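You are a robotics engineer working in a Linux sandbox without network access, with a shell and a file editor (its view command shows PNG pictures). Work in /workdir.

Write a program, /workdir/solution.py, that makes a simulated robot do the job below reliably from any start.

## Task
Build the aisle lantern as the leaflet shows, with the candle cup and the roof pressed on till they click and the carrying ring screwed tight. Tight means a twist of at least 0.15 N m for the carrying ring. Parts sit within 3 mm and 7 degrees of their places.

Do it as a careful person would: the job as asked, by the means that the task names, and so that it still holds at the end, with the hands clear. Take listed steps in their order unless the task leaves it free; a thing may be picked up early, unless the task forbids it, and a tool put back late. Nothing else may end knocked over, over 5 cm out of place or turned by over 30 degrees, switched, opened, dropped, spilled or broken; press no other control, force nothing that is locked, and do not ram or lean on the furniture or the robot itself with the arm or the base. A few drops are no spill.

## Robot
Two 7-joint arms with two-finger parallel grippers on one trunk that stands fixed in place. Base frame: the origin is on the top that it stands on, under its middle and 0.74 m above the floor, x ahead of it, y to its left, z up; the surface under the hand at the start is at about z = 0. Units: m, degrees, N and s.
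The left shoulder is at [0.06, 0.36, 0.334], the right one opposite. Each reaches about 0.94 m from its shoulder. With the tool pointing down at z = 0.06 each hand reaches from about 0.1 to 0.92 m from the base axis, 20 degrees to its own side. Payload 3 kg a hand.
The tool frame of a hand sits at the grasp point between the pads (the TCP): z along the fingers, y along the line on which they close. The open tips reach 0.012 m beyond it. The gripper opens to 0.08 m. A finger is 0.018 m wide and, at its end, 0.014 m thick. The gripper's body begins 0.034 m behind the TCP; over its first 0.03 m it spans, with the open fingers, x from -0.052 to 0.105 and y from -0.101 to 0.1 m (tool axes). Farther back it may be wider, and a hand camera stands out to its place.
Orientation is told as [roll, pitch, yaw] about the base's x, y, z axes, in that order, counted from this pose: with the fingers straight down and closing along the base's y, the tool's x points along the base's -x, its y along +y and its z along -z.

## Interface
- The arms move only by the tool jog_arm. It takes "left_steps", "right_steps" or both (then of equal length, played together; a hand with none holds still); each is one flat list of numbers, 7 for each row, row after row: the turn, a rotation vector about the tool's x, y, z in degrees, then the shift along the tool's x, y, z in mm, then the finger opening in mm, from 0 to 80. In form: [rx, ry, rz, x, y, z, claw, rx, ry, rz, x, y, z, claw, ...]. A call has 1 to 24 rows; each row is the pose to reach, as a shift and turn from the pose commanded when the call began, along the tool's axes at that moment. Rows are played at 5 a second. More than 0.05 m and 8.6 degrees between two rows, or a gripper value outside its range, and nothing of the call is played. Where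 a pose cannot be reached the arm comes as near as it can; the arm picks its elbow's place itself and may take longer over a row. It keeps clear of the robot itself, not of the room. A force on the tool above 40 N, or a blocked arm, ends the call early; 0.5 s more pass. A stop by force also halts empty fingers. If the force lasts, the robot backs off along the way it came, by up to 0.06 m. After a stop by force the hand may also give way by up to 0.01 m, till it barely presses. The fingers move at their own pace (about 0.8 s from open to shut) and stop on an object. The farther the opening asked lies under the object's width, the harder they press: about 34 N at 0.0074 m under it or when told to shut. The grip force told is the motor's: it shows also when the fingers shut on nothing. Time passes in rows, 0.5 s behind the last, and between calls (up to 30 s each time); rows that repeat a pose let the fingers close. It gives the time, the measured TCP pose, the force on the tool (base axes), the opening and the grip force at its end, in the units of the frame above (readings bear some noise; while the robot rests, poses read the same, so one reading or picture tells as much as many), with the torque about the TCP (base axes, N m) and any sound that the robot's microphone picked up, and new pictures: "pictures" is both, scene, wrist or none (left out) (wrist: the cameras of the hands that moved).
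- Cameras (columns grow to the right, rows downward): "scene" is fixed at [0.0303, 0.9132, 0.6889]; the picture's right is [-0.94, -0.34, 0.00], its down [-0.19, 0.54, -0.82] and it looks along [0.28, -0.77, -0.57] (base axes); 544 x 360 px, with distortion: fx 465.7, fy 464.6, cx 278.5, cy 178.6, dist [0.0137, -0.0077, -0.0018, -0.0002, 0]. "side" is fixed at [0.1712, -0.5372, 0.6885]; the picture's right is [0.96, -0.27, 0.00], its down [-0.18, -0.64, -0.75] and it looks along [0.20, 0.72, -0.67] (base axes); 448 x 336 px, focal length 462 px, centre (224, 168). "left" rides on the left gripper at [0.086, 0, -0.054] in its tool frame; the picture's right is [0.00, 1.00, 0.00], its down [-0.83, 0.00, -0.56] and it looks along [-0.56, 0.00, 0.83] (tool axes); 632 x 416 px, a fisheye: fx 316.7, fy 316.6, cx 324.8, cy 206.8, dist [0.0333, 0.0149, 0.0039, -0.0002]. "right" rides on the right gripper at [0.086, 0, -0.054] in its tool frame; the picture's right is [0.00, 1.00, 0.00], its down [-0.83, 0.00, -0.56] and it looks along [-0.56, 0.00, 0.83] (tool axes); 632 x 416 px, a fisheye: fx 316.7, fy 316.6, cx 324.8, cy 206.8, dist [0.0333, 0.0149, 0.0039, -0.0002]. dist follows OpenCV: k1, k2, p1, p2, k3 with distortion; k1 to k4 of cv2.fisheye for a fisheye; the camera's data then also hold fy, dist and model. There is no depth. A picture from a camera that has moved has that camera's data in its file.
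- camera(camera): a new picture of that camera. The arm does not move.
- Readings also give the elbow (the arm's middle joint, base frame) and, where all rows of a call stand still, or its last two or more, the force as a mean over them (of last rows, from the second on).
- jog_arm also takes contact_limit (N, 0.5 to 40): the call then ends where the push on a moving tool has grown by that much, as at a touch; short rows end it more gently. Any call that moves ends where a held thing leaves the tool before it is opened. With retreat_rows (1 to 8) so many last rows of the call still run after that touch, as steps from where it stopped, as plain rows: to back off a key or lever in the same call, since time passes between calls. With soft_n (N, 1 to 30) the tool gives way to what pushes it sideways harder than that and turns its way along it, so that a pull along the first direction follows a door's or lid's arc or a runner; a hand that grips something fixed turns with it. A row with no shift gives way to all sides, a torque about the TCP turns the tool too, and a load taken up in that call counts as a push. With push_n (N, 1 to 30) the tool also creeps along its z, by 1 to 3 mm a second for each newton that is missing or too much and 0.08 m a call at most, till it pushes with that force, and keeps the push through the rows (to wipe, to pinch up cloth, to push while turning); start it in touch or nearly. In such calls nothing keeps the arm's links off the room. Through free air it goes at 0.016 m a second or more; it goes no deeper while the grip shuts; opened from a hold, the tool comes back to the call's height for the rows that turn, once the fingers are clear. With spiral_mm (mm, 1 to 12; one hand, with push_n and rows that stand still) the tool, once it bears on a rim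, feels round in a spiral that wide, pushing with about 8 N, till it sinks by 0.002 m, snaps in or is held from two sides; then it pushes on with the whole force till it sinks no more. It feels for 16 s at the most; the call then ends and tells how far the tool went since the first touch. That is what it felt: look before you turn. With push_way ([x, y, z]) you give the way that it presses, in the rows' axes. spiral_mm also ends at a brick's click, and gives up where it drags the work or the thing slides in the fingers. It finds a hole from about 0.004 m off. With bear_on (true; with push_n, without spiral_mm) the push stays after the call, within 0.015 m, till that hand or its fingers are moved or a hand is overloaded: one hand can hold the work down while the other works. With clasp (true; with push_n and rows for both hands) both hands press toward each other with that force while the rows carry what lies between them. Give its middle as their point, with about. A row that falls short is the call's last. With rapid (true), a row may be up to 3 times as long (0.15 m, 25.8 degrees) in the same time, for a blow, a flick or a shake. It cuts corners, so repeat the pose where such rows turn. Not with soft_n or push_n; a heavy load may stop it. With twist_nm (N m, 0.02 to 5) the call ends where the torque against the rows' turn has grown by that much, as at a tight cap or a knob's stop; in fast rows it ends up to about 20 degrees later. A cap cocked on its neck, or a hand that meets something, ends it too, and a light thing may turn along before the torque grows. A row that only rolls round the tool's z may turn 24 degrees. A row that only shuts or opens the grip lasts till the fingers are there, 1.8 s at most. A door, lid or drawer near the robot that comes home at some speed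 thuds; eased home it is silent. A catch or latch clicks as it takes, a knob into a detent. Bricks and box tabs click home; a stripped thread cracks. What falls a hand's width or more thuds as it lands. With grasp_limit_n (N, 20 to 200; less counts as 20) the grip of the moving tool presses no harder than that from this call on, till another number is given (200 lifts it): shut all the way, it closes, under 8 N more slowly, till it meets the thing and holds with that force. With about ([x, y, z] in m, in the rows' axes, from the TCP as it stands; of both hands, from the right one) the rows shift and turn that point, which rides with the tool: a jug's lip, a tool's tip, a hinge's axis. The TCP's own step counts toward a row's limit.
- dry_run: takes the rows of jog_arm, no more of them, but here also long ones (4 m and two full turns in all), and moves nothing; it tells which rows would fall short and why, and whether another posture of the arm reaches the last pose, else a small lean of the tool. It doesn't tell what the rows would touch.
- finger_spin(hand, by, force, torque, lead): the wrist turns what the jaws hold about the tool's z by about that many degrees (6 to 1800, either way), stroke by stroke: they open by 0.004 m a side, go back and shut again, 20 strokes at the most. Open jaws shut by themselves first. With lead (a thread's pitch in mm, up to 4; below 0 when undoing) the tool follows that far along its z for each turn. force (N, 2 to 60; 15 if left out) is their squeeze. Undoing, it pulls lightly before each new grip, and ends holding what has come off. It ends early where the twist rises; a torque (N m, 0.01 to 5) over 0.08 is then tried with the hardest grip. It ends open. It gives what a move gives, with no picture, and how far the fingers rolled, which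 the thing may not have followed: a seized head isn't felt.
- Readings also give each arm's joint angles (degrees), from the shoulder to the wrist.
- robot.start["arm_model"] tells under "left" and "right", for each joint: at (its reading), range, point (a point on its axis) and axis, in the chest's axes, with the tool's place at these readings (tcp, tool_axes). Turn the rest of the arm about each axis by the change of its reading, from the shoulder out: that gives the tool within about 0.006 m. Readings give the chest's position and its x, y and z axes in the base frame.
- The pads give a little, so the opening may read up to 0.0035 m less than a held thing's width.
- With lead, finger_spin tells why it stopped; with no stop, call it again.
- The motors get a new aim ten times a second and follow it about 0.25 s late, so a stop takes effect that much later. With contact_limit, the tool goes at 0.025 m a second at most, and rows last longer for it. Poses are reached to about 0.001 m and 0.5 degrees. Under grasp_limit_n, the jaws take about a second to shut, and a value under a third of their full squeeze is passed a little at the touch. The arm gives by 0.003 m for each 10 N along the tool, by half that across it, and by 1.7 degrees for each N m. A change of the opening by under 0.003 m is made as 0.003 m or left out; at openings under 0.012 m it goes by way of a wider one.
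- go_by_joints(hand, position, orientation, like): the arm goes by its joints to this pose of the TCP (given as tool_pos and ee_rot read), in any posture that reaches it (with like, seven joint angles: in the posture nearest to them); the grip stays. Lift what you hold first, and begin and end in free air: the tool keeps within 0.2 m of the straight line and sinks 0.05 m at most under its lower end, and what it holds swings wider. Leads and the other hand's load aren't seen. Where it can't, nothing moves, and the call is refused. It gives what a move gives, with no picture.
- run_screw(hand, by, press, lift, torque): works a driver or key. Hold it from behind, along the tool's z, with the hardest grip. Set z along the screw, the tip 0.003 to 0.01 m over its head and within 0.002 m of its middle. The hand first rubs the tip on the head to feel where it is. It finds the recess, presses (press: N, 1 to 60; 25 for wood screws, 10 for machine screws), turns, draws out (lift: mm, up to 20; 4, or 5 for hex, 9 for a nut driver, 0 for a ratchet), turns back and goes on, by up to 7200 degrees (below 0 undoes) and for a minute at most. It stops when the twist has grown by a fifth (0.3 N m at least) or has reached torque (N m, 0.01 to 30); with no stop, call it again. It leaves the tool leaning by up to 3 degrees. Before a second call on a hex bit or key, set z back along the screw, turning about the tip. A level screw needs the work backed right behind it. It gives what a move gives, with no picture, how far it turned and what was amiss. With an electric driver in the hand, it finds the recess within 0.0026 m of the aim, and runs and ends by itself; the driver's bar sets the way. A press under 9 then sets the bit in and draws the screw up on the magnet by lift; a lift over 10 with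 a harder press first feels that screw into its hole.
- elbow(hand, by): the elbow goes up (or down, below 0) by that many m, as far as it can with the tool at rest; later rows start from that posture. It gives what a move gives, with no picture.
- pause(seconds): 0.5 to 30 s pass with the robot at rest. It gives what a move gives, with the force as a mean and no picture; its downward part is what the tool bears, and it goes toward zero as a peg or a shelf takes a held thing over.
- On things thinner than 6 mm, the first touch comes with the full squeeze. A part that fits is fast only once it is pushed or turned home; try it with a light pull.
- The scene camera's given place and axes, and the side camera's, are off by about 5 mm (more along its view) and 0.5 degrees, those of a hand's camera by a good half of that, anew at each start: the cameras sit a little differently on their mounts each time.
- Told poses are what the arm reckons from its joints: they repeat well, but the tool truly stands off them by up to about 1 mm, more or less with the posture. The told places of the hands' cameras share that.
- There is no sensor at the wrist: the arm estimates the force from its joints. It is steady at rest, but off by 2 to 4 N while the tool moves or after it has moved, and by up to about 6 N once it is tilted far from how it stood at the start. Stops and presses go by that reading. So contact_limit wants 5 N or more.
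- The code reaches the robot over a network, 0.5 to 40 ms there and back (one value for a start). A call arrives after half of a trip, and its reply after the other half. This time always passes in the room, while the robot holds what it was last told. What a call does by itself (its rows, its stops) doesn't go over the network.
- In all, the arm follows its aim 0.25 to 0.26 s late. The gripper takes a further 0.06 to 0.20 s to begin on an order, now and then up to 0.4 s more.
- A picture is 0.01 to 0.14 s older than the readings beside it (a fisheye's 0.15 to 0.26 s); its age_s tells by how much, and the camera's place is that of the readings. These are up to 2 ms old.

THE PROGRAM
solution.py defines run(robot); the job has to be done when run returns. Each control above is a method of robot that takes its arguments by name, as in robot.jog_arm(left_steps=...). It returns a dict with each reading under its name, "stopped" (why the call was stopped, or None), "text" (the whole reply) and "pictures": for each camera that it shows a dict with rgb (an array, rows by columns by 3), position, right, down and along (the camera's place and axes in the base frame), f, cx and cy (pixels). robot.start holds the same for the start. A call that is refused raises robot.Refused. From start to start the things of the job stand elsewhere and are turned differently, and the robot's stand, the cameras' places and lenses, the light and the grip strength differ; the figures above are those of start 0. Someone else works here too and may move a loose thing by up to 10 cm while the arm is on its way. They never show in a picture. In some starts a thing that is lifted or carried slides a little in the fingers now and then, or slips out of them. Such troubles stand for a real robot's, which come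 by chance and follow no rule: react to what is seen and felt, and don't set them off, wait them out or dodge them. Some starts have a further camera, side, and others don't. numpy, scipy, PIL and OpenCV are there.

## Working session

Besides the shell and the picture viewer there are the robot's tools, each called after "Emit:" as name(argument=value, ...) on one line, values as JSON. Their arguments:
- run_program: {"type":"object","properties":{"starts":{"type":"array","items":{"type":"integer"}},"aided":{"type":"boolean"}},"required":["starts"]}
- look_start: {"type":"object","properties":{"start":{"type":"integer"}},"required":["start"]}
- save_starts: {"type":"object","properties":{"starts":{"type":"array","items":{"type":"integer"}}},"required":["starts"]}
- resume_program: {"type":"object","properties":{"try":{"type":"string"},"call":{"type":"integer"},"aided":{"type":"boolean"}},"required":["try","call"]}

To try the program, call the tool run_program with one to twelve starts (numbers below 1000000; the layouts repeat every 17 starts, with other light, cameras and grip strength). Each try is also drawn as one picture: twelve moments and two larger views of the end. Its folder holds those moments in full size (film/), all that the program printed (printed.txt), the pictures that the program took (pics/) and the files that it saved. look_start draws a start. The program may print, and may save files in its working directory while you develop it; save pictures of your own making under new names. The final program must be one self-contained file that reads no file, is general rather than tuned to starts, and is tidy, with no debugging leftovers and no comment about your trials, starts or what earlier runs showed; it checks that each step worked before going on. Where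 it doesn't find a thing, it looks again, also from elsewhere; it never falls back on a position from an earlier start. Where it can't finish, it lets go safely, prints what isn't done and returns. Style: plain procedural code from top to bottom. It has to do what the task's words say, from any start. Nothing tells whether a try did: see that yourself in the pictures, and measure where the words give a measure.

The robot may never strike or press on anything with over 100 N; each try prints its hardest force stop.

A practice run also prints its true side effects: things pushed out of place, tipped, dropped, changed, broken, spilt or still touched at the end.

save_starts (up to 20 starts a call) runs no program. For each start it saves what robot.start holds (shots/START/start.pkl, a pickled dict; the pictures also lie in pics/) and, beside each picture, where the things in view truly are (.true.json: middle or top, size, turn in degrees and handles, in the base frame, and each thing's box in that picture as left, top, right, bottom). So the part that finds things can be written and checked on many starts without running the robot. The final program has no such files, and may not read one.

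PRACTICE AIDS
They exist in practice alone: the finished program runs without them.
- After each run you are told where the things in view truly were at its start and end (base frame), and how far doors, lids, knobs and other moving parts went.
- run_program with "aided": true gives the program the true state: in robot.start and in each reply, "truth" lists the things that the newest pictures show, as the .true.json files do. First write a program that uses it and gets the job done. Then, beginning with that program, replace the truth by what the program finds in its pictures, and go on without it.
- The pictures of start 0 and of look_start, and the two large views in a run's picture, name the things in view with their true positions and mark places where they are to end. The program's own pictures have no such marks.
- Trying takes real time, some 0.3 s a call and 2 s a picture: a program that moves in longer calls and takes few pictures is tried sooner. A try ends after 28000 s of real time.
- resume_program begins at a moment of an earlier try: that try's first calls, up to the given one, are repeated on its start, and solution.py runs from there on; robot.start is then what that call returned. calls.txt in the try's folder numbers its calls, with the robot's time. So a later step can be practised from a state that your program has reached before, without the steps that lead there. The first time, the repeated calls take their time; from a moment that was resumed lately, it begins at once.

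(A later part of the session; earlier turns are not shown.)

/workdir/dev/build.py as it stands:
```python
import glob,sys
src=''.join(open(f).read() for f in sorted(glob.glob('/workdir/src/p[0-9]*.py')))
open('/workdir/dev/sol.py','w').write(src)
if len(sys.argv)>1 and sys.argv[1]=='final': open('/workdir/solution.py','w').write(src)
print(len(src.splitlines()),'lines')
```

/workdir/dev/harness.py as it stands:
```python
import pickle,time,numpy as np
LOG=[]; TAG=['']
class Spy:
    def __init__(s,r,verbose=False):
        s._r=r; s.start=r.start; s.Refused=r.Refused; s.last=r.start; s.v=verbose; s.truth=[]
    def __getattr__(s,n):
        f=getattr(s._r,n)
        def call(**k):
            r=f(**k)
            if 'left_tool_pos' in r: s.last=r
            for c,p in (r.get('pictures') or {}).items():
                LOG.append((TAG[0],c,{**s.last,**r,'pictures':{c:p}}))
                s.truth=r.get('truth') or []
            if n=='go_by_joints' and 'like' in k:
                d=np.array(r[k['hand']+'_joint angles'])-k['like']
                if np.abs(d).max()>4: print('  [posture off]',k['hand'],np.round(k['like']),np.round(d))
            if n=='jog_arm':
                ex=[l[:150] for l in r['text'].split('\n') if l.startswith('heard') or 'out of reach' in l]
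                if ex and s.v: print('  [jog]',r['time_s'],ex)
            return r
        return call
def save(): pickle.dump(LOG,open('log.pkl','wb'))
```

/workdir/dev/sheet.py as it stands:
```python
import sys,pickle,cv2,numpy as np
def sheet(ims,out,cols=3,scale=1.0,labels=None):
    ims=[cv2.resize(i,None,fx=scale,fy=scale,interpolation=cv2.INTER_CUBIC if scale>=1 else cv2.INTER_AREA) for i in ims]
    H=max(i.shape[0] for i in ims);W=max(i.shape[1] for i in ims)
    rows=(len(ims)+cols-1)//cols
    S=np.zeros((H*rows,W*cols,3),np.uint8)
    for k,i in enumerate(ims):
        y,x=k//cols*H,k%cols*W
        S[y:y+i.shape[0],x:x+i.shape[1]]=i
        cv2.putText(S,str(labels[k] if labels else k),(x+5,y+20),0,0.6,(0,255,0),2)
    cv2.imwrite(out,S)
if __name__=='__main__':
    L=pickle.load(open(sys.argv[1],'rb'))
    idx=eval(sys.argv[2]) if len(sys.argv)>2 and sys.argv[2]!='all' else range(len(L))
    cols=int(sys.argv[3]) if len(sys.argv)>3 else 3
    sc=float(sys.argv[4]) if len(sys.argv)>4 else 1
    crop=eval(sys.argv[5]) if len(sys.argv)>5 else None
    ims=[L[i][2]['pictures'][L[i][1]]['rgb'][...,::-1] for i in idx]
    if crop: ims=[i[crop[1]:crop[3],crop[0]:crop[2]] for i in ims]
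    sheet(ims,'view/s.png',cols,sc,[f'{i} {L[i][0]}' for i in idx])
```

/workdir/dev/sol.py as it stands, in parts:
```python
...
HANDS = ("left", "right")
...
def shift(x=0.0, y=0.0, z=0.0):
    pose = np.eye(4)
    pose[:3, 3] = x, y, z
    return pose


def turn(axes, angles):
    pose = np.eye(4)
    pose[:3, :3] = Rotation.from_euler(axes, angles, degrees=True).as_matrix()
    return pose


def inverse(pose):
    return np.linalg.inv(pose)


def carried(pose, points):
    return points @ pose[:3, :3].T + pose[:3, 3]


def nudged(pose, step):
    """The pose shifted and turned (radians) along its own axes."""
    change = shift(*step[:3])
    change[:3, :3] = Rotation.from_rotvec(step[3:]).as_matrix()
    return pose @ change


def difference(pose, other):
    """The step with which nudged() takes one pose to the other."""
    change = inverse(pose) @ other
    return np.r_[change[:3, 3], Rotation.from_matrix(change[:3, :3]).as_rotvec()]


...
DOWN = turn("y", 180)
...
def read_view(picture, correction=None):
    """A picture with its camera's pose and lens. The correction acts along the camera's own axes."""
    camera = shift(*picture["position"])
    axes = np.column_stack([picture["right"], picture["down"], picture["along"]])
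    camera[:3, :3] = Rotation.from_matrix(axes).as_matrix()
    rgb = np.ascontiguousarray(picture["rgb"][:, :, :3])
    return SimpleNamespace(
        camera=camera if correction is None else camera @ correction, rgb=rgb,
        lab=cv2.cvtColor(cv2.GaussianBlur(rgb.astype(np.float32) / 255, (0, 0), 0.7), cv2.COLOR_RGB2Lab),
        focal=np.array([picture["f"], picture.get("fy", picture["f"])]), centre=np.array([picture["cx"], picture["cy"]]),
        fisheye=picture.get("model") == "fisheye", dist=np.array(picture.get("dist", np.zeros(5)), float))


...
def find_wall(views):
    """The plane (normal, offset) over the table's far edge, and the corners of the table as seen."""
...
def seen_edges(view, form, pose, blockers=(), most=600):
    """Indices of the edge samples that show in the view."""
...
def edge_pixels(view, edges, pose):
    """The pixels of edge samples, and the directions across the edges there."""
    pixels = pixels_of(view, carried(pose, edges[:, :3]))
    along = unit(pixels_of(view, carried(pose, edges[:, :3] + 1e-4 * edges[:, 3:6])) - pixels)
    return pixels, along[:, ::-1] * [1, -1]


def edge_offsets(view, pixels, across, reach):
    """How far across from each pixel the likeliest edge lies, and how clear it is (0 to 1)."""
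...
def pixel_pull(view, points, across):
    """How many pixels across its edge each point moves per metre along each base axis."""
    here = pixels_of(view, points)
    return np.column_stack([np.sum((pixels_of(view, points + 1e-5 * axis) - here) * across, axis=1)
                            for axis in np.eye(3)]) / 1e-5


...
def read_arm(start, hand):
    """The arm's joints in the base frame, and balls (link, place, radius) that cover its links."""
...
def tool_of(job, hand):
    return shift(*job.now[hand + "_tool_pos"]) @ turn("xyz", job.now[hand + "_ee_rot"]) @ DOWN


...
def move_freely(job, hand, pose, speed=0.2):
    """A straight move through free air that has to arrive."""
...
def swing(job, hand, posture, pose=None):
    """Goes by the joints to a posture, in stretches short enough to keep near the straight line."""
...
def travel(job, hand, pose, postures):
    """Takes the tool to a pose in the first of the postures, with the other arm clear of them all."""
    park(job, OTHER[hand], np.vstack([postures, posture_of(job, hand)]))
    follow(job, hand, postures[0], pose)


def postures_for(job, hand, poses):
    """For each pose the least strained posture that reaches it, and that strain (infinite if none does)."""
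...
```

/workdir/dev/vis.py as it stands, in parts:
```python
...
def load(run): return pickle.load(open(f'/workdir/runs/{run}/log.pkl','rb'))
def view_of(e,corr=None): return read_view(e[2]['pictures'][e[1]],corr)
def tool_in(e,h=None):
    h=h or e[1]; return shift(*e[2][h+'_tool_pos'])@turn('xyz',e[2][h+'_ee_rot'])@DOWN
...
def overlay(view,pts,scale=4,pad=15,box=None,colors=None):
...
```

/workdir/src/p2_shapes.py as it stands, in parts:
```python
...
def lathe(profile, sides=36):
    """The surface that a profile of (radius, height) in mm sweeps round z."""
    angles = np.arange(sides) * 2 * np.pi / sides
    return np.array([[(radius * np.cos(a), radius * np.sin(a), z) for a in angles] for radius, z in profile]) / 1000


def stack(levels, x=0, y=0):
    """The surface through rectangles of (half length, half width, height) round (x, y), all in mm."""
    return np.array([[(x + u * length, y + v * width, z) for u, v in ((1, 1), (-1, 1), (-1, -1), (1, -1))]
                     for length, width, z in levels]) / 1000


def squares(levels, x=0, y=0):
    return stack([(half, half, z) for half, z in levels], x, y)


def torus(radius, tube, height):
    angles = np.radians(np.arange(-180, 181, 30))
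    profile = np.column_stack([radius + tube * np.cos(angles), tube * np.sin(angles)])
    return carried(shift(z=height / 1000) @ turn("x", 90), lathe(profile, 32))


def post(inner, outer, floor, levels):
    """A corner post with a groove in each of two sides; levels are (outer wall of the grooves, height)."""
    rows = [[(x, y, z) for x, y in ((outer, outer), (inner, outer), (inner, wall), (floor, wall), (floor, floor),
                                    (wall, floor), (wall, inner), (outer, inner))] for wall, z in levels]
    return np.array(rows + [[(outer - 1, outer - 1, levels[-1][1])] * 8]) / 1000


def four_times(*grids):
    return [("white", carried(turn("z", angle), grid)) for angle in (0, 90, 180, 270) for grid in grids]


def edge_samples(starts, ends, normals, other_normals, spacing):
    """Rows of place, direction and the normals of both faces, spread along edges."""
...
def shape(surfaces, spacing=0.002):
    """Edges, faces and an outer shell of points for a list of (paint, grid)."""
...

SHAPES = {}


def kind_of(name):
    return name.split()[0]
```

View /workdir/view/s.png

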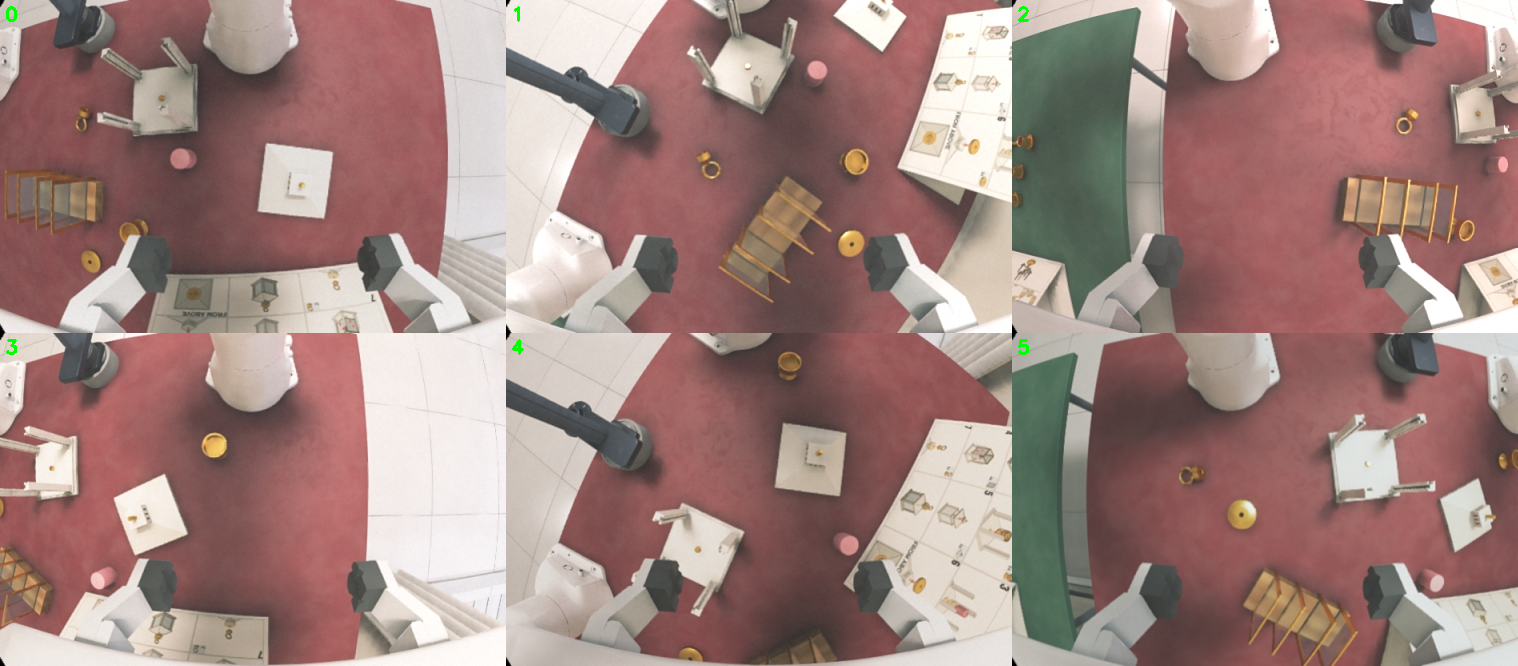

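```bash
cd /workdir && python3 - <<'E'
s=open('src/p2_shapes.py').read()
s=s.replace('''SHAPES = {}
''','''SHAPES = {
    "frame": shape([("white", squares([(0, 0), (67.2, 0), (67.2, 8.4), (61.8, 8.4), (61.8, 18), (0, 18)])),
                    ("brass", lathe([(5.4, 18), (5.4, 25), (0, 25)], 16))]
                   + four_times(post(45, 59.1, 49.05, [(54, 18), (54, 137.7), (56, 142)]),
                                squares([(2.55, 18), (2.55, 137.7), (1.9, 142), (0, 142)], 47.4, 47.4))),
    "cup": shape([("brass", lathe([(0, 0), (19.05, 0), (19.05, 3), (6.65, 15.8), (6.65, 20), (22.25, 29), (22.25, 47.5),
                                   (18.3, 47.5), (18.3, 33), (0, 33)]))]),
    "candle": shape([("pink", lathe([(0, 0), (18, 0), (18, 49.2), (0, 49.2)]))]),
    "block": shape([("wood", stack([(0, 0, 0), (96, 40, 0), (96, 40, 31.7), (0, 0, 31.7)]))]),
    "pane": shape([("brass", carried(shift(z=0.0615) @ turn("x", 90), stack(
        [(41.5, 54.5, -1.5), (48.5, 61.5, -1.5), (48.5, 61.5, 1.5), (41.5, 54.5, 1.5), (41.5, 54.5, -1.5)])))]),
    "roof": shape([("white", squares([(0, 0), (63.25, 0), (63.25, 11.2), (17.8, 49.7), (17.8, 68), (0, 68)])),
                   ("brass", lathe([(3.9, 68), (3.9, 91.2), (0, 91.2)], 16))]),
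    "hood": shape([("brass", lathe([(4.5, 0), (27.15, 0), (27.15, 9), (15.8, 12.1), (4.5, 12.1), (4.5, 0)]))]),
    "ring": shape([("brass", lathe([(0, 10), (4.8, 10), (4.8, 0), (13.8, 0), (13.8, 11.3), (4.5, 21), (0, 21)])),
                   ("brass", torus(14.9, 2.55, 36.1))]),
    "leaflet": shape([("white", stack([(0, 0, 0), (210, 96.5, 0), (210, 1, 265), (0, 0, 265)]))], 0.004),
}
''')
open('src/p2_shapes.py','w').write(s)
E
python3 dev/build.py; cd dev; python3 - <<'E'
from vis import *
import bundle
S,PAR=pickle.load(open('bundle.pkl','rb'))[:2]
for k,f in SHAPES.items(): print(k,len(f.edges),len(f.faces),len(f.shell),len(f.quads))
ims=[]
for run,i in (('014_start3',5),('014_start10',3),('014_start10',5),('014_start14',8)):
    L=load(run); e=L[i]; v=view_of(e); v.camera=nudged(v.camera,S['cam',run,e[1]]['x']); T=tool_in(e); w=e[2][e[1]+'_grip_width']/2*1000
    pad=shape([('dark',stack([(0,0,-6.2),(9,4.65,-6.2),(9,4.65,9),(0,0,9)],0,w+4.65))],0.001)
    idx=seen_edges(v,pad,T)
    ims.append(overlay(v,carried(T,pad.edges[idx,:3]),scale=480,pad=25))
sheet(ims,'../view/s.png',4,0.8)
E
```

```text
662 lines
frame 4332 2120 1700 196
cup 1872 720 300 324
candle 1044 468 208 108
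block 608 1352 958 12
pane 648 324 312 16
roof 1064 1124 924 52
hood 792 396 196 180
ring 1724 744 124 600
leaflet 798 2274 1786 12
```

View /workdir/view/s.png

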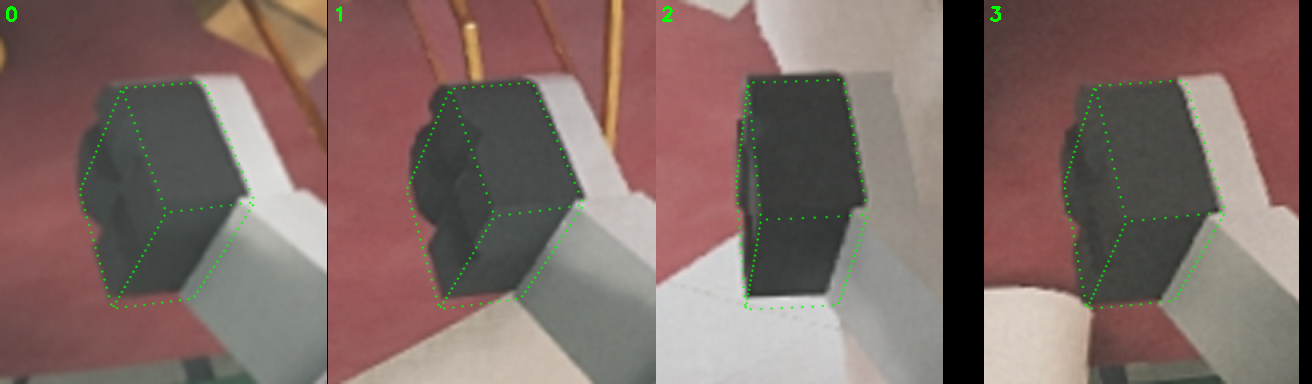

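```bash
cd /workdir/dev && cat > fing.py <<'E'
from vis import *
S,PAR=pickle.load(open('bundle.pkl','rb'))[:2]
LINES=np.array([[(9,1.5,9.2),(9,7.5,9.2)],[(9,9.3,-5),(9,9.3,7.5)],[(-8,8.3,-6.2),(7,8.3,-6.2)],[(-8.5,1.5,-6.2),(-8.5,7,-6.2)],[(9,14.3,-5),(9,14.3,7.5)]],float)
AX=[2,1,1,0,1]
def marks(w,lines=LINES):
    l=np.vstack([(lines/1000+[0,w/2,0])*[1,s,1] for s in(1,-1)])
    e=edge_samples(l[:,0],l[:,1],np.tile([1.,0,0],(len(l),1)),np.tile([0,0,-1.],(len(l),1)),0.0005)
    return SimpleNamespace(edges=e,quads=np.zeros((0,4,3)),normals=np.zeros((0,3)),low=np.zeros(3),high=np.zeros(3))
if __name__=='__main__':
  for k in S:
    if k[0]!='cam': continue
    L=load(k[1]); out=[]
    for e in L:
        if e[1]!=k[2]: continue
        w=e[2][e[1]+'_grip_width']
        if w<0.015: continue
        v=view_of(e); v.camera=nudged(v.camera,S[k]['x']); T=tool_in(e); row=[]
        for j in range(len(LINES)):
            f=marks(w,LINES[j:j+1]); px,ac=edge_pixels(v,f.edges,T); off,cl=edge_offsets(v,px,ac,4)
            pull=pixel_pull(v,carried(T,f.edges[:,:3]),ac)@T[:3,:3]
            d=off/pull[:,AX[j]]*1000; h=len(d)//2
            row+=[np.median(d[:h]),np.median(d[h:])*(-1 if AX[j]==1 else 1)]
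        out.append([w*1000]+row)
    out=np.array(out)
    for w in np.unique(out[:,0].round()):
        o=out[out[:,0].round()==w]; print(k[1:],w,len(o),np.median(o[:,1:],0).round(2),o[:,1:].std(0).max().round(2))
E
python3 fing.py
```

```text
('004_start8', 'right') 80.0 30 [ 0.13  0.1   0.24 -0.16 -0.11 -0.53  0.81  0.84  0.16 -0.17] 0.44
('017_start7', 'left') 20.0 2 [ 0.46  0.47  0.16 -0.2  -0.36 -0.77  1.87  1.73  0.31 -0.21] 0.42
('017_start7', 'left') 45.0 4 [ 0.71  0.31 -0.28  0.25 -0.93 -0.32  1.98  1.33 -0.35 -0.03] 0.85
('017_start7', 'left') 80.0 8 [ 0.43  0.4   0.3  -0.42 -0.53 -1.32  1.78  1.66  0.36 -0.35] 0.47
('017_start11', 'right') 19.0 1 [-0.04 -0.04  0.31  0.2  -0.12 -0.21  0.73  0.74  0.2   0.18] 0.0
('017_start11', 'right') 20.0 2 [-0.21 -0.29  0.03  0.11 -0.28 -0.22  0.37  0.33 -0.03  0.08] 0.18
('017_start11', 'right') 45.0 2 [ 0.05 -0.05  0.43 -0.09  0.05 -0.48  0.5   0.6   0.26 -0.24] 0.41
('017_start11', 'right') 80.0 4 [-0.34 -0.38  0.16 -0.11  0.09 -0.22  0.31  0.25 -0.07 -0.22] 0.46
('017_start12', 'right') 20.0 3 [ 0.05  0.11  0.21 -0.19 -0.21 -0.55  1.14  1.27  0.05 -0.13] 0.25
('017_start12', 'right') 44.0 1 [ 0.3   0.16  0.39  0.05 -0.29 -0.58  1.42  1.2   0.25 -0.2 ] 0.0
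('017_start12', 'right') 80.0 4 [ 0.15  0.07  0.14 -0.33 -0.42 -1.02  1.13  1.14  0.01 -0.36] 0.57
('014_start3', 'right') 20.0 1 [ 0.44  0.34 -0.2   0.22 -0.82 -0.27  1.66  1.85 -0.29  0.16] 0.0
('014_start3', 'right') 50.0 1 [ 0.44  0.91  0.14  0.15 -0.56 -0.74  1.66  1.83 -0.1   0.06] 0.0
('014_start3', 'right') 80.0 3 [ 0.43  0.57 -0.48  0.54 -1.16 -0.58  1.7   2.2  -0.48  0.58] 0.49
('014_start3', 'left') 20.0 1 [ 0.7   0.66  0.35  0.04 -0.22 -0.55  1.59  1.83  0.51  0.03] 0.0
('014_start3', 'left') 50.0 1 [ 0.33  0.45 -0.48  0.67 -1.09 -0.03  1.38  1.65 -0.4   0.58] 0.0
('014_start3', 'left') 80.0 3 [ 0.85  1.2   0.24 -0.17 -0.8  -1.08  2.34  1.05  0.38 -0.3 ] 0.96
('014_start10', 'right') 20.0 1 [ 0.64  0.78  0.12  0.3  -0.55 -0.45  2.21  2.16 -0.13  0.25] 0.0
('014_start10', 'right') 50.0 1 [ 0.52  0.5   0.26  0.24 -0.42 -0.53  1.56  1.6   0.15  0.04] 0.0
('014_start10', 'right') 80.0 2 [ 0.28  0.77  0.34 -0.15 -0.33 -1.23  1.36  1.96  0.23 -0.28] 0.24
('014_start14', 'right') 20.0 1 [ 0.28  0.27  0.17 -0.12 -0.38 -0.64  1.72  2.01  0.01 -0.14] 0.0
('014_start14', 'right') 50.0 1 [ 0.32  0.04 -0.2   0.09 -0.59 -0.3   0.91  1.2  -0.33 -0.02] 0.0
('014_start14', 'right') 80.0 2 [-0.02  0.25  0.3  -0.37 -0.05 -0.96  0.98  1.33  0.19 -0.55] 0.23
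('014_start14', 'left') 20.0 1 [ 0.54  0.77  0.32  0.19 -0.19 -0.38  1.26  1.62  0.15  0.06] 0.0
('014_start14', 'left') 50.0 1 [-0.11  0.31 -0.35  0.67 -0.61  0.31  0.26  0.81 -0.44  0.58] 0.0
('014_start14', 'left') 80.0 3 [ 0.11  0.76  0.54 -0.21  0.16 -0.89  0.78  1.36  0.56 -0.34] 0.59
('014_start10', 'left') 20.0 1 [-1.35 -1.19  0.14 -0.48  0.2  -0.47 -1.05 -1.16  0.18 -0.44] 0.0
('014_start10', 'left') 50.0 1 [-0.6  -0.38  0.05 -0.17  0.06 -0.21  0.05 -0.39  0.12 -0.24] 0.0
('014_start10', 'left') 80.0 3 [-0.66 -0.85 -0.55 -0.9   0.59  0.58 -1.04 -1.8  -0.42 -0.94] 0.94
```

```bash
cd /workdir/dev && python3 - <<'E'
from fing import *
L=load('004_start8'); M0=None; rows=[]
for i,e in enumerate(L):
    if e[1]!='right': continue
    w=e[2]['right_grip_width']; v=view_of(e); T=tool_in(e); M=inverse(T)@v.camera
    if M0 is None: M0=M; print(M)
    d=difference(M0,M)
    v.camera=nudged(T@M0,S['cam','004_start8','right']['x']); row=[]
    for j in range(len(LINES)):
        f=marks(0.08,LINES[j:j+1]); px,ac=edge_pixels(v,f.edges,T); off,cl=edge_offsets(v,px,ac,4)
        pull=pixel_pull(v,carried(T,f.edges[:,:3]),ac)@T[:3,:3]
        dd=off/pull[:,AX[j]]*1000; h=len(dd)//2
        row+=[np.median(dd[:h]),np.median(dd[h:])*(-1 if AX[j]==1 else 1)]
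    if i<16: print(i,w,(d[:3]*1000).round(2),np.degrees(d[3:]).round(2),np.round(row,2))
print(e[2]['pictures']['right'].keys(), e[2]['pictures']['right']['position'],e[2]['pictures']['right']['right'],e[2]['right_tool_pos'],e[2]['right_ee_rot'])
E
```

```text
[[-0.0017 -0.8262 -0.5634  0.086 ]
 [ 1.     -0.0012 -0.0011 -0.0001]
 [ 0.0003 -0.5634  0.8262 -0.0539]
 [ 0.      0.      0.      1.    ]]
0 0.08 [ 0. -0.  0.] [-0.  0. -0.] [ 0.07  0.11 -0.18 -0.12 -0.38 -0.48  0.81  0.8  -0.19 -0.06]
1 0.08 [ 0.23 -0.1  -0.23] [-0.01 -0.03 -0.04] [ 0.17  0.19 -0.14 -0.07 -0.45 -0.44  0.81  0.79 -0.12 -0.09]
2 0.08 [ 0.2  -0.2  -0.19] [ 0.07 -0.03 -0.  ] [ 0.02 -0.   -0.04 -0.04 -0.45 -0.45  0.8   0.9  -0.22 -0.09]
3 0.08 [ 0.21 -0.11 -0.14] [-0.04  0.04 -0.03] [ 0.02  0.04 -0.11 -0.08 -0.44 -0.49 -0.69  0.81 -0.32 -0.08]
4 0.08 [ 0.62 -0.43 -0.25] [-0.02  0.04  0.  ] [ 0.03  0.06 -0.19 -0.2  -0.42 -0.46  0.76  0.65 -0.08 -0.03]
5 0.08 [ 0.21 -0.11 -0.2 ] [0.04 0.07 0.01] [ 0.12  0.07 -0.17 -0.16 -0.43 -0.47  0.75  0.73 -0.12 -0.02]
6 0.08 [ 0.03 -0.04 -0.26] [ 0.05 -0.04 -0.03] [ 0.06  0.02 -0.1  -0.02 -0.44 -0.47  1.01  0.84 -0.14 -0.08]
7 0.08 [ 0.39 -0.19 -0.07] [ 0.03 -0.04 -0.05] [ 0.04  0.04 -0.04 -0.02 -0.45 -0.48  0.88  0.88 -0.19 -0.07]
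8 0.08 [ 0.18 -0.3  -0.52] [-0.    0.01  0.  ] [ 0.05 -0.06 -0.12 -0.09 -0.44 -0.48  0.58  0.84 -0.37 -0.12]
9 0.08 [ 0.22 -0.11 -0.42] [ 0.02  0.07 -0.01] [ 0.1   0.01 -0.13 -0.17 -0.44 -0.49  0.88  0.77 -0.14 -0.02]
10 0.08 [ 0.03 -0.17 -0.24] [ 0.03  0.01 -0.02] [ 0.06 -0.05 -0.03 -0.03 -0.49 -0.45  0.78  0.99 -0.25 -0.26]
11 0.08 [ 0.2   0.22 -0.03] [0.13 0.   0.02] [ 0.    0.06 -0.03 -0.02 -0.44 -0.48  0.68  0.81 -0.22 -0.08]
12 0.08 [ 0.05  0.09 -0.21] [ 0.12  0.03 -0.01] [ 0.04 -0.09 -0.03 -0.05 -0.43 -0.46  0.85  0.93 -0.19 -0.11]
13 0.08 [ 0.33  0.29 -0.17] [ 0.03 -0.05 -0.02] [ 0.01  0.   -0.03 -0.04 -0.48 -0.47  0.84  0.87 -0.23 -0.04]
14 0.08 [ 0.44  0.13 -0.11] [ 0.01 -0.07 -0.08] [ 0.02  0.04 -0.04 -0.07 -0.46 -0.48  0.91  0.93 -0.21 -0.04]
15 0.08 [ 0.18 -0.1  -0.3 ] [-0.    0.04  0.07] [ 0.13  0.06 -0.18 -0.17 -0.39 -0.48  0.99  0.7  -0.09 -0.02]
dict_keys(['position', 'right', 'down', 'along', 'f', 'cx', 'cy', 'fy', 'dist', 'model', 'age_s', 'rgb']) [ 0.3586 -0.1147  0.2617] [ 0.033   0.9995 -0.0008] [0.4448, -0.1176, 0.2073] [0.0, 0.3, -1.8]
```

```bash
cd /workdir
cat > dev/survey_test.py <<'E'
import sys,os,traceback
sys.path.insert(0,'/workdir/dev')
from truth import *
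import harness as H
def run(robot):
    try: main(H.Spy(robot,True))
    except Exception: traceback.print_exc(file=sys.stdout)
    H.save()
def main(robot):
    st=robot.start
    job=SimpleNamespace(robot=robot,now=st,arms={h:read_arm(st,h) for h in HANDS},things={},held={},opening={h:0.08 for h in HANDS})
    job.wall=find_wall([read_view(p) for p in st['pictures'].values()])[0]
    for h in HANDS:
        T=tool_of(job,h); move_freely(job,h,shift(z=0.4-T[2,3])@T)
    for h,p in(('left',(0.36,0.27,0.36)),('right',(0.33,-0.13,0.36))):
        q=postures_for(job,h,(shift(*p)@DOWN)[None])[0][0]; arm=job.arms[h]
        qs=np.array([np.r_[q[:6],(arm.low[6]+arm.high[6])/2+a] for a in(-135,-45,45,135)])
        for i,k in enumerate(qs):
            if i==0: travel(job,h,None,qs)
            else: swing(job,h,k)
            job.now=robot.pause(seconds=0.5); H.TAG[0]='survey'; robot.camera(camera=h)
    print('end',job.now['time_s'])
E
cp dev/survey_test.py solution.py
```

```text
(no output)
```

Emit:
run_program(starts=[0,1,2,3,4,5,6,7,8], aided=true)

```text
start 0: the program ran to its end; ended at 46 s after 30 calls; force stops 0; side effects: none; picture: runs/018_start0/film.png
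truly, at the start (base frame, m): lantern frame middle [0.179, 0.191, 0.072], turned -88.0 degrees; votive candle middle [0.295, 0.24, 0.026], turned 149.0 degrees; lantern pane middle [0.379, 0.02, 0.07], turned -6.0 degrees; lantern pane middle [0.374, -0.024, 0.07], turned -6.0 degrees; lantern pane middle [0.368, -0.075, 0.07], turned -6.0 degrees; lantern pane middle [0.363, -0.119, 0.07], turned -6.0 degrees; chimney hood middle [0.523, -0.002, 0.006], turned -123.0 degrees; candle cup middle [0.436, 0.133, 0.024], turned 61.0 degrees; lantern roof middle [0.338, 0.445, 0.046], turned -97.0 degrees; carrying ring middle [0.21, -0.006, 0.01], turned 56.0 degrees; leaflet middle [0.615, 0.392, 0.133], turned -86.0 degrees; pane block middle [0.371, -0.049, 0.016], turned -96.0 degrees
truly, at the end (base frame, m): lantern frame middle [0.179, 0.191, 0.072], turned -88.0 degrees; votive candle middle [0.295, 0.24, 0.026], turned 149.0 degrees; lantern pane middle [0.379, 0.02, 0.07], turned -6.0 degrees; lantern pane middle [0.374, -0.024, 0.07], turned -6.0 degrees; lantern pane middle [0.368, -0.075, 0.07], turned -6.0 degrees; lantern pane middle [0.363, -0.119, 0.07], turned -6.0 degrees; chimney hood middle [0.523, -0.002, 0.006], turned -123.0 degrees; candle cup middle [0.436, 0.133, 0.024], turned 61.0 degrees; lantern roof middle [0.338, 0.445, 0.046], turned -97.0 degrees; carrying ring middle [0.21, -0.006, 0.01], turned 56.0 degrees; pane block middle [0.371, -0.049, 0.016], turned -96.0 degrees
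  [posture off] right [ 30. -15.   0.  45.   0. 150.  37.] [-4. -0.  2.  0.  1. -0. -1.]
end 46.5

start 1: the program ran to its end; ended at 49 s after 32 calls; force stops 0; side effects: none; picture: runs/018_start1/film.png
truly, at the start (base frame, m): lantern frame middle [0.324, 0.023, 0.072], turned 5.0 degrees; votive candle middle [0.218, 0.204, 0.026], turned 6.0 degrees; lantern pane middle [0.38, -0.096, 0.07], turned 5.0 degrees; lantern pane middle [0.384, -0.14, 0.07], turned 5.0 degrees; lantern pane middle [0.388, -0.191, 0.07], turned 5.0 degrees; lantern pane middle [0.392, -0.236, 0.07], turned 5.0 degrees; chimney hood middle [0.19, -0.112, 0.006], turned 166.0 degrees; candle cup middle [0.393, 0.176, 0.024], turned 132.0 degrees; lantern roof middle [0.356, 0.386, 0.046], turned 158.0 degrees; carrying ring middle [0.49, -0.063, 0.01], turned 41.0 degrees; leaflet middle [0.618, 0.239, 0.133], turned -97.0 degrees; pane block middle [0.386, -0.166, 0.016], turned -85.0 degrees
truly, at the end (base frame, m): lantern frame middle [0.324, 0.023, 0.072], turned 5.0 degrees; votive candle middle [0.218, 0.204, 0.026], turned 6.0 degrees; lantern pane middle [0.38, -0.096, 0.07], turned 5.0 degrees; lantern pane middle [0.384, -0.14, 0.07], turned 5.0 degrees; lantern pane middle [0.388, -0.191, 0.07], turned 5.0 degrees; lantern pane middle [0.392, -0.236, 0.07], turned 5.0 degrees; chimney hood middle [0.19, -0.112, 0.006], turned 166.0 degrees; candle cup middle [0.393, 0.176, 0.024], turned 132.0 degrees; lantern roof middle [0.356, 0.386, 0.046], turned 158.0 degrees; carrying ring middle [0.49, -0.063, 0.01], turned 41.0 degrees; pane block middle [0.386, -0.166, 0.016], turned -85.0 degrees
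end 48.8

start 2: the program ran to its end; ended at 47 s after 31 calls; force stops 0; side effects: none; picture: runs/018_start2/film.png
truly, at the start (base frame, m): lantern frame middle [0.267, 0.106, 0.072], turned 96.0 degrees; votive candle middle [0.214, 0.272, 0.026], turned -41.0 degrees; lantern pane middle [0.368, -0.018, 0.07], turned 11.0 degrees; lantern pane middle [0.376, -0.062, 0.07], turned 11.0 degrees; lantern pane middle [0.385, -0.112, 0.07], turned 11.0 degrees; lantern pane middle [0.394, -0.156, 0.07], turned 11.0 degrees; chimney hood middle [0.1, -0.148, 0.006], turned 169.0 degrees; candle cup middle [0.444, 0.169, 0.024], turned 180.0 degrees; lantern roof middle [0.388, 0.368, 0.046], turned 11.0 degrees; carrying ring middle [0.078, 0.142, 0.01], turned -131.0 degrees; leaflet middle [0.591, 0.45, 0.133], turned -90.0 degrees; pane block middle [0.381, -0.087, 0.016], turned -79.0 degrees
truly, at the end (base frame, m): lantern frame middle [0.267, 0.106, 0.072], turned 96.0 degrees; votive candle middle [0.214, 0.272, 0.026], turned -41.0 degrees; lantern pane middle [0.368, -0.018, 0.07], turned 11.0 degrees; lantern pane middle [0.376, -0.062, 0.07], turned 11.0 degrees; lantern pane middle [0.385, -0.112, 0.07], turned 11.0 degrees; lantern pane middle [0.394, -0.156, 0.07], turned 11.0 degrees; chimney hood middle [0.1, -0.148, 0.006], turned 169.0 degrees; candle cup middle [0.444, 0.169, 0.024], turned 180.0 degrees; lantern roof middle [0.388, 0.368, 0.046], turned 11.0 degrees; carrying ring middle [0.078, 0.142, 0.01], turned -131.0 degrees; pane block middle [0.381, -0.087, 0.016], turned -79.0 degrees
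end 47.3

start 3: the program ran to its end; ended at 49 s after 32 calls; force stops 0; side effects: none; picture: runs/018_start3/film.png
truly, at the start (base frame, m): lantern frame middle [0.238, -0.099, 0.072], turned -174.0 degrees; votive candle middle [0.474, 0.051, 0.026], turned 34.0 degrees; lantern pane middle [0.552, -0.171, 0.07], turned -30.0 degrees; lantern pane middle [0.53, -0.21, 0.07], turned -30.0 degrees; lantern pane middle [0.504, -0.254, 0.07], turned -30.0 degrees; lantern pane middle [0.482, -0.293, 0.07], turned -30.0 degrees; chimney hood middle [0.334, -0.337, 0.006], turned 134.0 degrees; candle cup middle [0.21, 0.297, 0.024], turned 117.0 degrees; lantern roof middle [0.339, 0.158, 0.046], turned 113.0 degrees; carrying ring middle [0.259, -0.438, 0.01], turned 10.0 degrees; leaflet middle [0.629, 0.184, 0.133], turned -93.0 degrees; pane block middle [0.517, -0.232, 0.016], turned -120.0 degrees
truly, at the end (base frame, m): lantern frame middle [0.238, -0.099, 0.072], turned -174.0 degrees; votive candle middle [0.474, 0.051, 0.026], turned 34.0 degrees; lantern pane middle [0.552, -0.171, 0.07], turned -30.0 degrees; lantern pane middle [0.53, -0.21, 0.07], turned -30.0 degrees; lantern pane middle [0.504, -0.254, 0.07], turned -30.0 degrees; lantern pane middle [0.482, -0.293, 0.07], turned -30.0 degrees; chimney hood middle [0.334, -0.337, 0.006], turned 134.0 degrees; candle cup middle [0.21, 0.297, 0.024], turned 117.0 degrees; lantern roof middle [0.339, 0.158, 0.046], turned 113.0 degrees; carrying ring middle [0.259, -0.438, 0.01], turned 10.0 degrees; pane block middle [0.517, -0.232, 0.016], turned -120.0 degrees
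end 49.0

start 4: the program ran to its end; ended at 49 s after 31 calls; force stops 0; side effects: none; picture: runs/018_start4/film.png
truly, at the start (base frame, m): lantern frame middle [0.252, 0.076, 0.072], turned 101.0 degrees; votive candle middle [0.263, 0.314, 0.026], turned 6.0 degrees; lantern pane middle [0.528, -0.089, 0.07], turned -25.0 degrees; lantern pane middle [0.51, -0.13, 0.07], turned -25.0 degrees; lantern pane middle [0.488, -0.177, 0.07], turned -25.0 degrees; lantern pane middle [0.47, -0.217, 0.07], turned -25.0 degrees; chimney hood middle [0.286, -0.259, 0.006], turned -171.0 degrees; candle cup middle [0.067, 0.183, 0.024], turned 109.0 degrees; lantern roof middle [0.391, 0.288, 0.046], turned -136.0 degrees; carrying ring middle [0.281, -0.067, 0.01], turned -116.0 degrees; leaflet middle [0.633, 0.272, 0.133], turned -93.0 degrees; pane block middle [0.499, -0.153, 0.016], turned -115.0 degrees
truly, at the end (base frame, m): lantern frame middle [0.252, 0.076, 0.072], turned 101.0 degrees; votive candle middle [0.263, 0.314, 0.026], turned 6.0 degrees; lantern pane middle [0.528, -0.089, 0.07], turned -25.0 degrees; lantern pane middle [0.51, -0.13, 0.07], turned -25.0 degrees; lantern pane middle [0.488, -0.177, 0.07], turned -25.0 degrees; lantern pane middle [0.47, -0.217, 0.07], turned -25.0 degrees; chimney hood middle [0.286, -0.259, 0.006], turned -171.0 degrees; candle cup middle [0.067, 0.183, 0.024], turned 109.0 degrees; lantern roof middle [0.391, 0.288, 0.046], turned -136.0 degrees; carrying ring middle [0.281, -0.067, 0.01], turned -116.0 degrees; pane block middle [0.499, -0.153, 0.016], turned -115.0 degrees
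end 48.8

start 5: the program ran to its end; ended at 46 s after 30 calls; force stops 0; side effects: none; picture: runs/018_start5/film.png
truly, at the start (base frame, m): lantern frame middle [0.374, 0.249, 0.072], turned 87.0 degrees; votive candle middle [0.224, 0.337, 0.026], turned 73.0 degrees; lantern pane middle [0.392, 0.036, 0.07], turned 13.0 degrees; lantern pane middle [0.402, -0.007, 0.07], turned 13.0 degrees; lantern pane middle [0.413, -0.057, 0.07], turned 13.0 degrees; lantern pane middle [0.423, -0.1, 0.07], turned 13.0 degrees; chimney hood middle [0.237, 0.19, 0.006], turned -162.0 degrees; candle cup middle [0.165, 0.418, 0.024], turned 76.0 degrees; lantern roof middle [0.382, 0.431, 0.046], turned -79.0 degrees; carrying ring middle [0.208, -0.118, 0.01], turned 173.0 degrees; leaflet middle [0.584, 0.517, 0.133], turned -95.0 degrees
truly, at the end (base frame, m): lantern frame middle [0.374, 0.249, 0.072], turned 87.0 degrees; votive candle middle [0.224, 0.337, 0.026], turned 73.0 degrees; lantern pane middle [0.392, 0.036, 0.07], turned 13.0 degrees; lantern pane middle [0.402, -0.007, 0.07], turned 13.0 degrees; lantern pane middle [0.413, -0.057, 0.07], turned 13.0 degrees; lantern pane middle [0.423, -0.1, 0.07], turned 13.0 degrees; chimney hood middle [0.237, 0.19, 0.006], turned -162.0 degrees; candle cup middle [0.165, 0.418, 0.024], turned 76.0 degrees; lantern roof middle [0.382, 0.431, 0.046], turned -79.0 degrees; carrying ring middle [0.208, -0.118, 0.01], turned 173.0 degrees; pane block middle [0.407, -0.032, 0.016], turned -77.0 degrees
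end 46.3

start 6: the program ran to its end; ended at 47 s after 30 calls; force stops 0; side effects: none; picture: runs/018_start6/film.png
truly, at the start (base frame, m): lantern frame middle [0.139, 0.192, 0.072], turned -82.0 degrees; votive candle middle [0.162, 0.487, 0.026], turned -156.0 degrees; lantern pane middle [0.318, 0.088, 0.07], turned -2.0 degrees; lantern pane middle [0.316, 0.044, 0.07], turned -2.0 degrees; lantern pane middle [0.314, -0.007, 0.07], turned -2.0 degrees; lantern pane middle [0.313, -0.052, 0.07], turned -2.0 degrees; chimney hood middle [0.325, 0.181, 0.006], turned -46.0 degrees; candle cup middle [0.459, 0.058, 0.024], turned -173.0 degrees; lantern roof middle [0.378, 0.49, 0.046], turned -133.0 degrees; carrying ring middle [0.093, -0.1, 0.01], turned 137.0 degrees; leaflet middle [0.597, 0.477, 0.133], turned -93.0 degrees; pane block middle [0.315, 0.018, 0.016], turned -92.0 degrees
truly, at the end (base frame, m): lantern frame middle [0.139, 0.192, 0.072], turned -82.0 degrees; votive candle middle [0.162, 0.487, 0.026], turned -156.0 degrees; lantern pane middle [0.318, 0.088, 0.07], turned -2.0 degrees; lantern pane middle [0.316, 0.044, 0.07], turned -2.0 degrees; lantern pane middle [0.314, -0.007, 0.07], turned -2.0 degrees; lantern pane middle [0.313, -0.052, 0.07], turned -2.0 degrees; chimney hood middle [0.325, 0.181, 0.006], turned -46.0 degrees; candle cup middle [0.459, 0.058, 0.024], turned -173.0 degrees; lantern roof middle [0.378, 0.49, 0.046], turned -133.0 degrees; carrying ring middle [0.093, -0.1, 0.01], turned 137.0 degrees; pane block middle [0.315, 0.018, 0.016], turned -92.0 degrees
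end 46.6

start 7: the program ran to its end; ended at 47 s after 31 calls; force stops 0; side effects: none; picture: runs/018_start7/film.png
truly, at the start (base frame, m): lantern frame middle [0.412, 0.17, 0.072], turned 90.0 degrees; votive candle middle [0.406, 0.391, 0.026], turned -103.0 degrees; lantern pane middle [0.378, -0.005, 0.07], turned 4.0 degrees; lantern pane middle [0.381, -0.05, 0.07], turned 4.0 degrees; lantern pane middle [0.384, -0.101, 0.07], turned 4.0 degrees; lantern pane middle [0.387, -0.145, 0.07], turned 4.0 degrees; chimney hood middle [0.466, -0.244, 0.006], turned 63.0 degrees; candle cup middle [0.226, 0.107, 0.024], turned 136.0 degrees; lantern roof middle [0.267, 0.324, 0.046], turned -93.0 degrees; carrying ring middle [0.497, -0.023, 0.01], turned 74.0 degrees; leaflet middle [0.609, 0.511, 0.133], turned -78.0 degrees; pane block middle [0.383, -0.075, 0.016], turned -86.0 degrees
truly, at the end (base frame, m): lantern frame middle [0.412, 0.17, 0.072], turned 90.0 degrees; votive candle middle [0.406, 0.391, 0.026], turned -103.0 degrees; lantern pane middle [0.378, -0.005, 0.07], turned 4.0 degrees; lantern pane middle [0.381, -0.05, 0.07], turned 4.0 degrees; lantern pane middle [0.384, -0.101, 0.07], turned 4.0 degrees; lantern pane middle [0.387, -0.145, 0.07], turned 4.0 degrees; chimney hood middle [0.466, -0.244, 0.006], turned 63.0 degrees; candle cup middle [0.226, 0.107, 0.024], turned 136.0 degrees; lantern roof middle [0.267, 0.324, 0.046], turned -93.0 degrees; carrying ring middle [0.497, -0.023, 0.01], turned 74.0 degrees; pane block middle [0.383, -0.075, 0.016], turned -86.0 degrees
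  [posture off] right [ 15. -15.   0.  45.   0. 150.  17.] [-6.  0.  3. -0.  2.  0. -2.]
end 46.7

start 8: the program ran to its end; ended at 48 s after 32 calls; force stops 0; side effects: none; picture: runs/018_start8/film.png
truly, at the start (base frame, m): lantern frame middle [0.288, 0.005, 0.072], turned -102.0 degrees; votive candle middle [0.503, 0.137, 0.026], turned -175.0 degrees; lantern pane middle [0.457, -0.048, 0.07], turned -2.0 degrees; lantern pane middle [0.455, -0.093, 0.07], turned -2.0 degrees; lantern pane middle [0.453, -0.144, 0.07], turned -2.0 degrees; lantern pane middle [0.451, -0.189, 0.07], turned -2.0 degrees; chimney hood middle [0.285, -0.227, 0.006], turned -51.0 degrees; candle cup middle [0.312, 0.38, 0.024], turned 56.0 degrees; lantern roof middle [0.369, 0.262, 0.046], turned -82.0 degrees; carrying ring middle [0.236, 0.163, 0.01], turned -176.0 degrees; leaflet middle [0.641, 0.372, 0.133], turned -89.0 degrees; pane block middle [0.454, -0.118, 0.016], turned -92.0 degrees
truly, at the end (base frame, m): lantern frame middle [0.288, 0.005, 0.072], turned -102.0 degrees; votive candle middle [0.503, 0.137, 0.026], turned -175.0 degrees; lantern pane middle [0.457, -0.048, 0.07], turned -2.0 degrees; lantern pane middle [0.455, -0.093, 0.07], turned -2.0 degrees; lantern pane middle [0.453, -0.144, 0.07], turned -2.0 degrees; lantern pane middle [0.451, -0.189, 0.07], turned -2.0 degrees; chimney hood middle [0.285, -0.227, 0.006], turned -51.0 degrees; candle cup middle [0.312, 0.38, 0.024], turned 56.0 degrees; lantern roof middle [0.369, 0.262, 0.046], turned -82.0 degrees; carrying ring middle [0.236, 0.163, 0.01], turned -176.0 degrees; pane block middle [0.454, -0.118, 0.016], turned -92.0 degrees
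end 47.8
```

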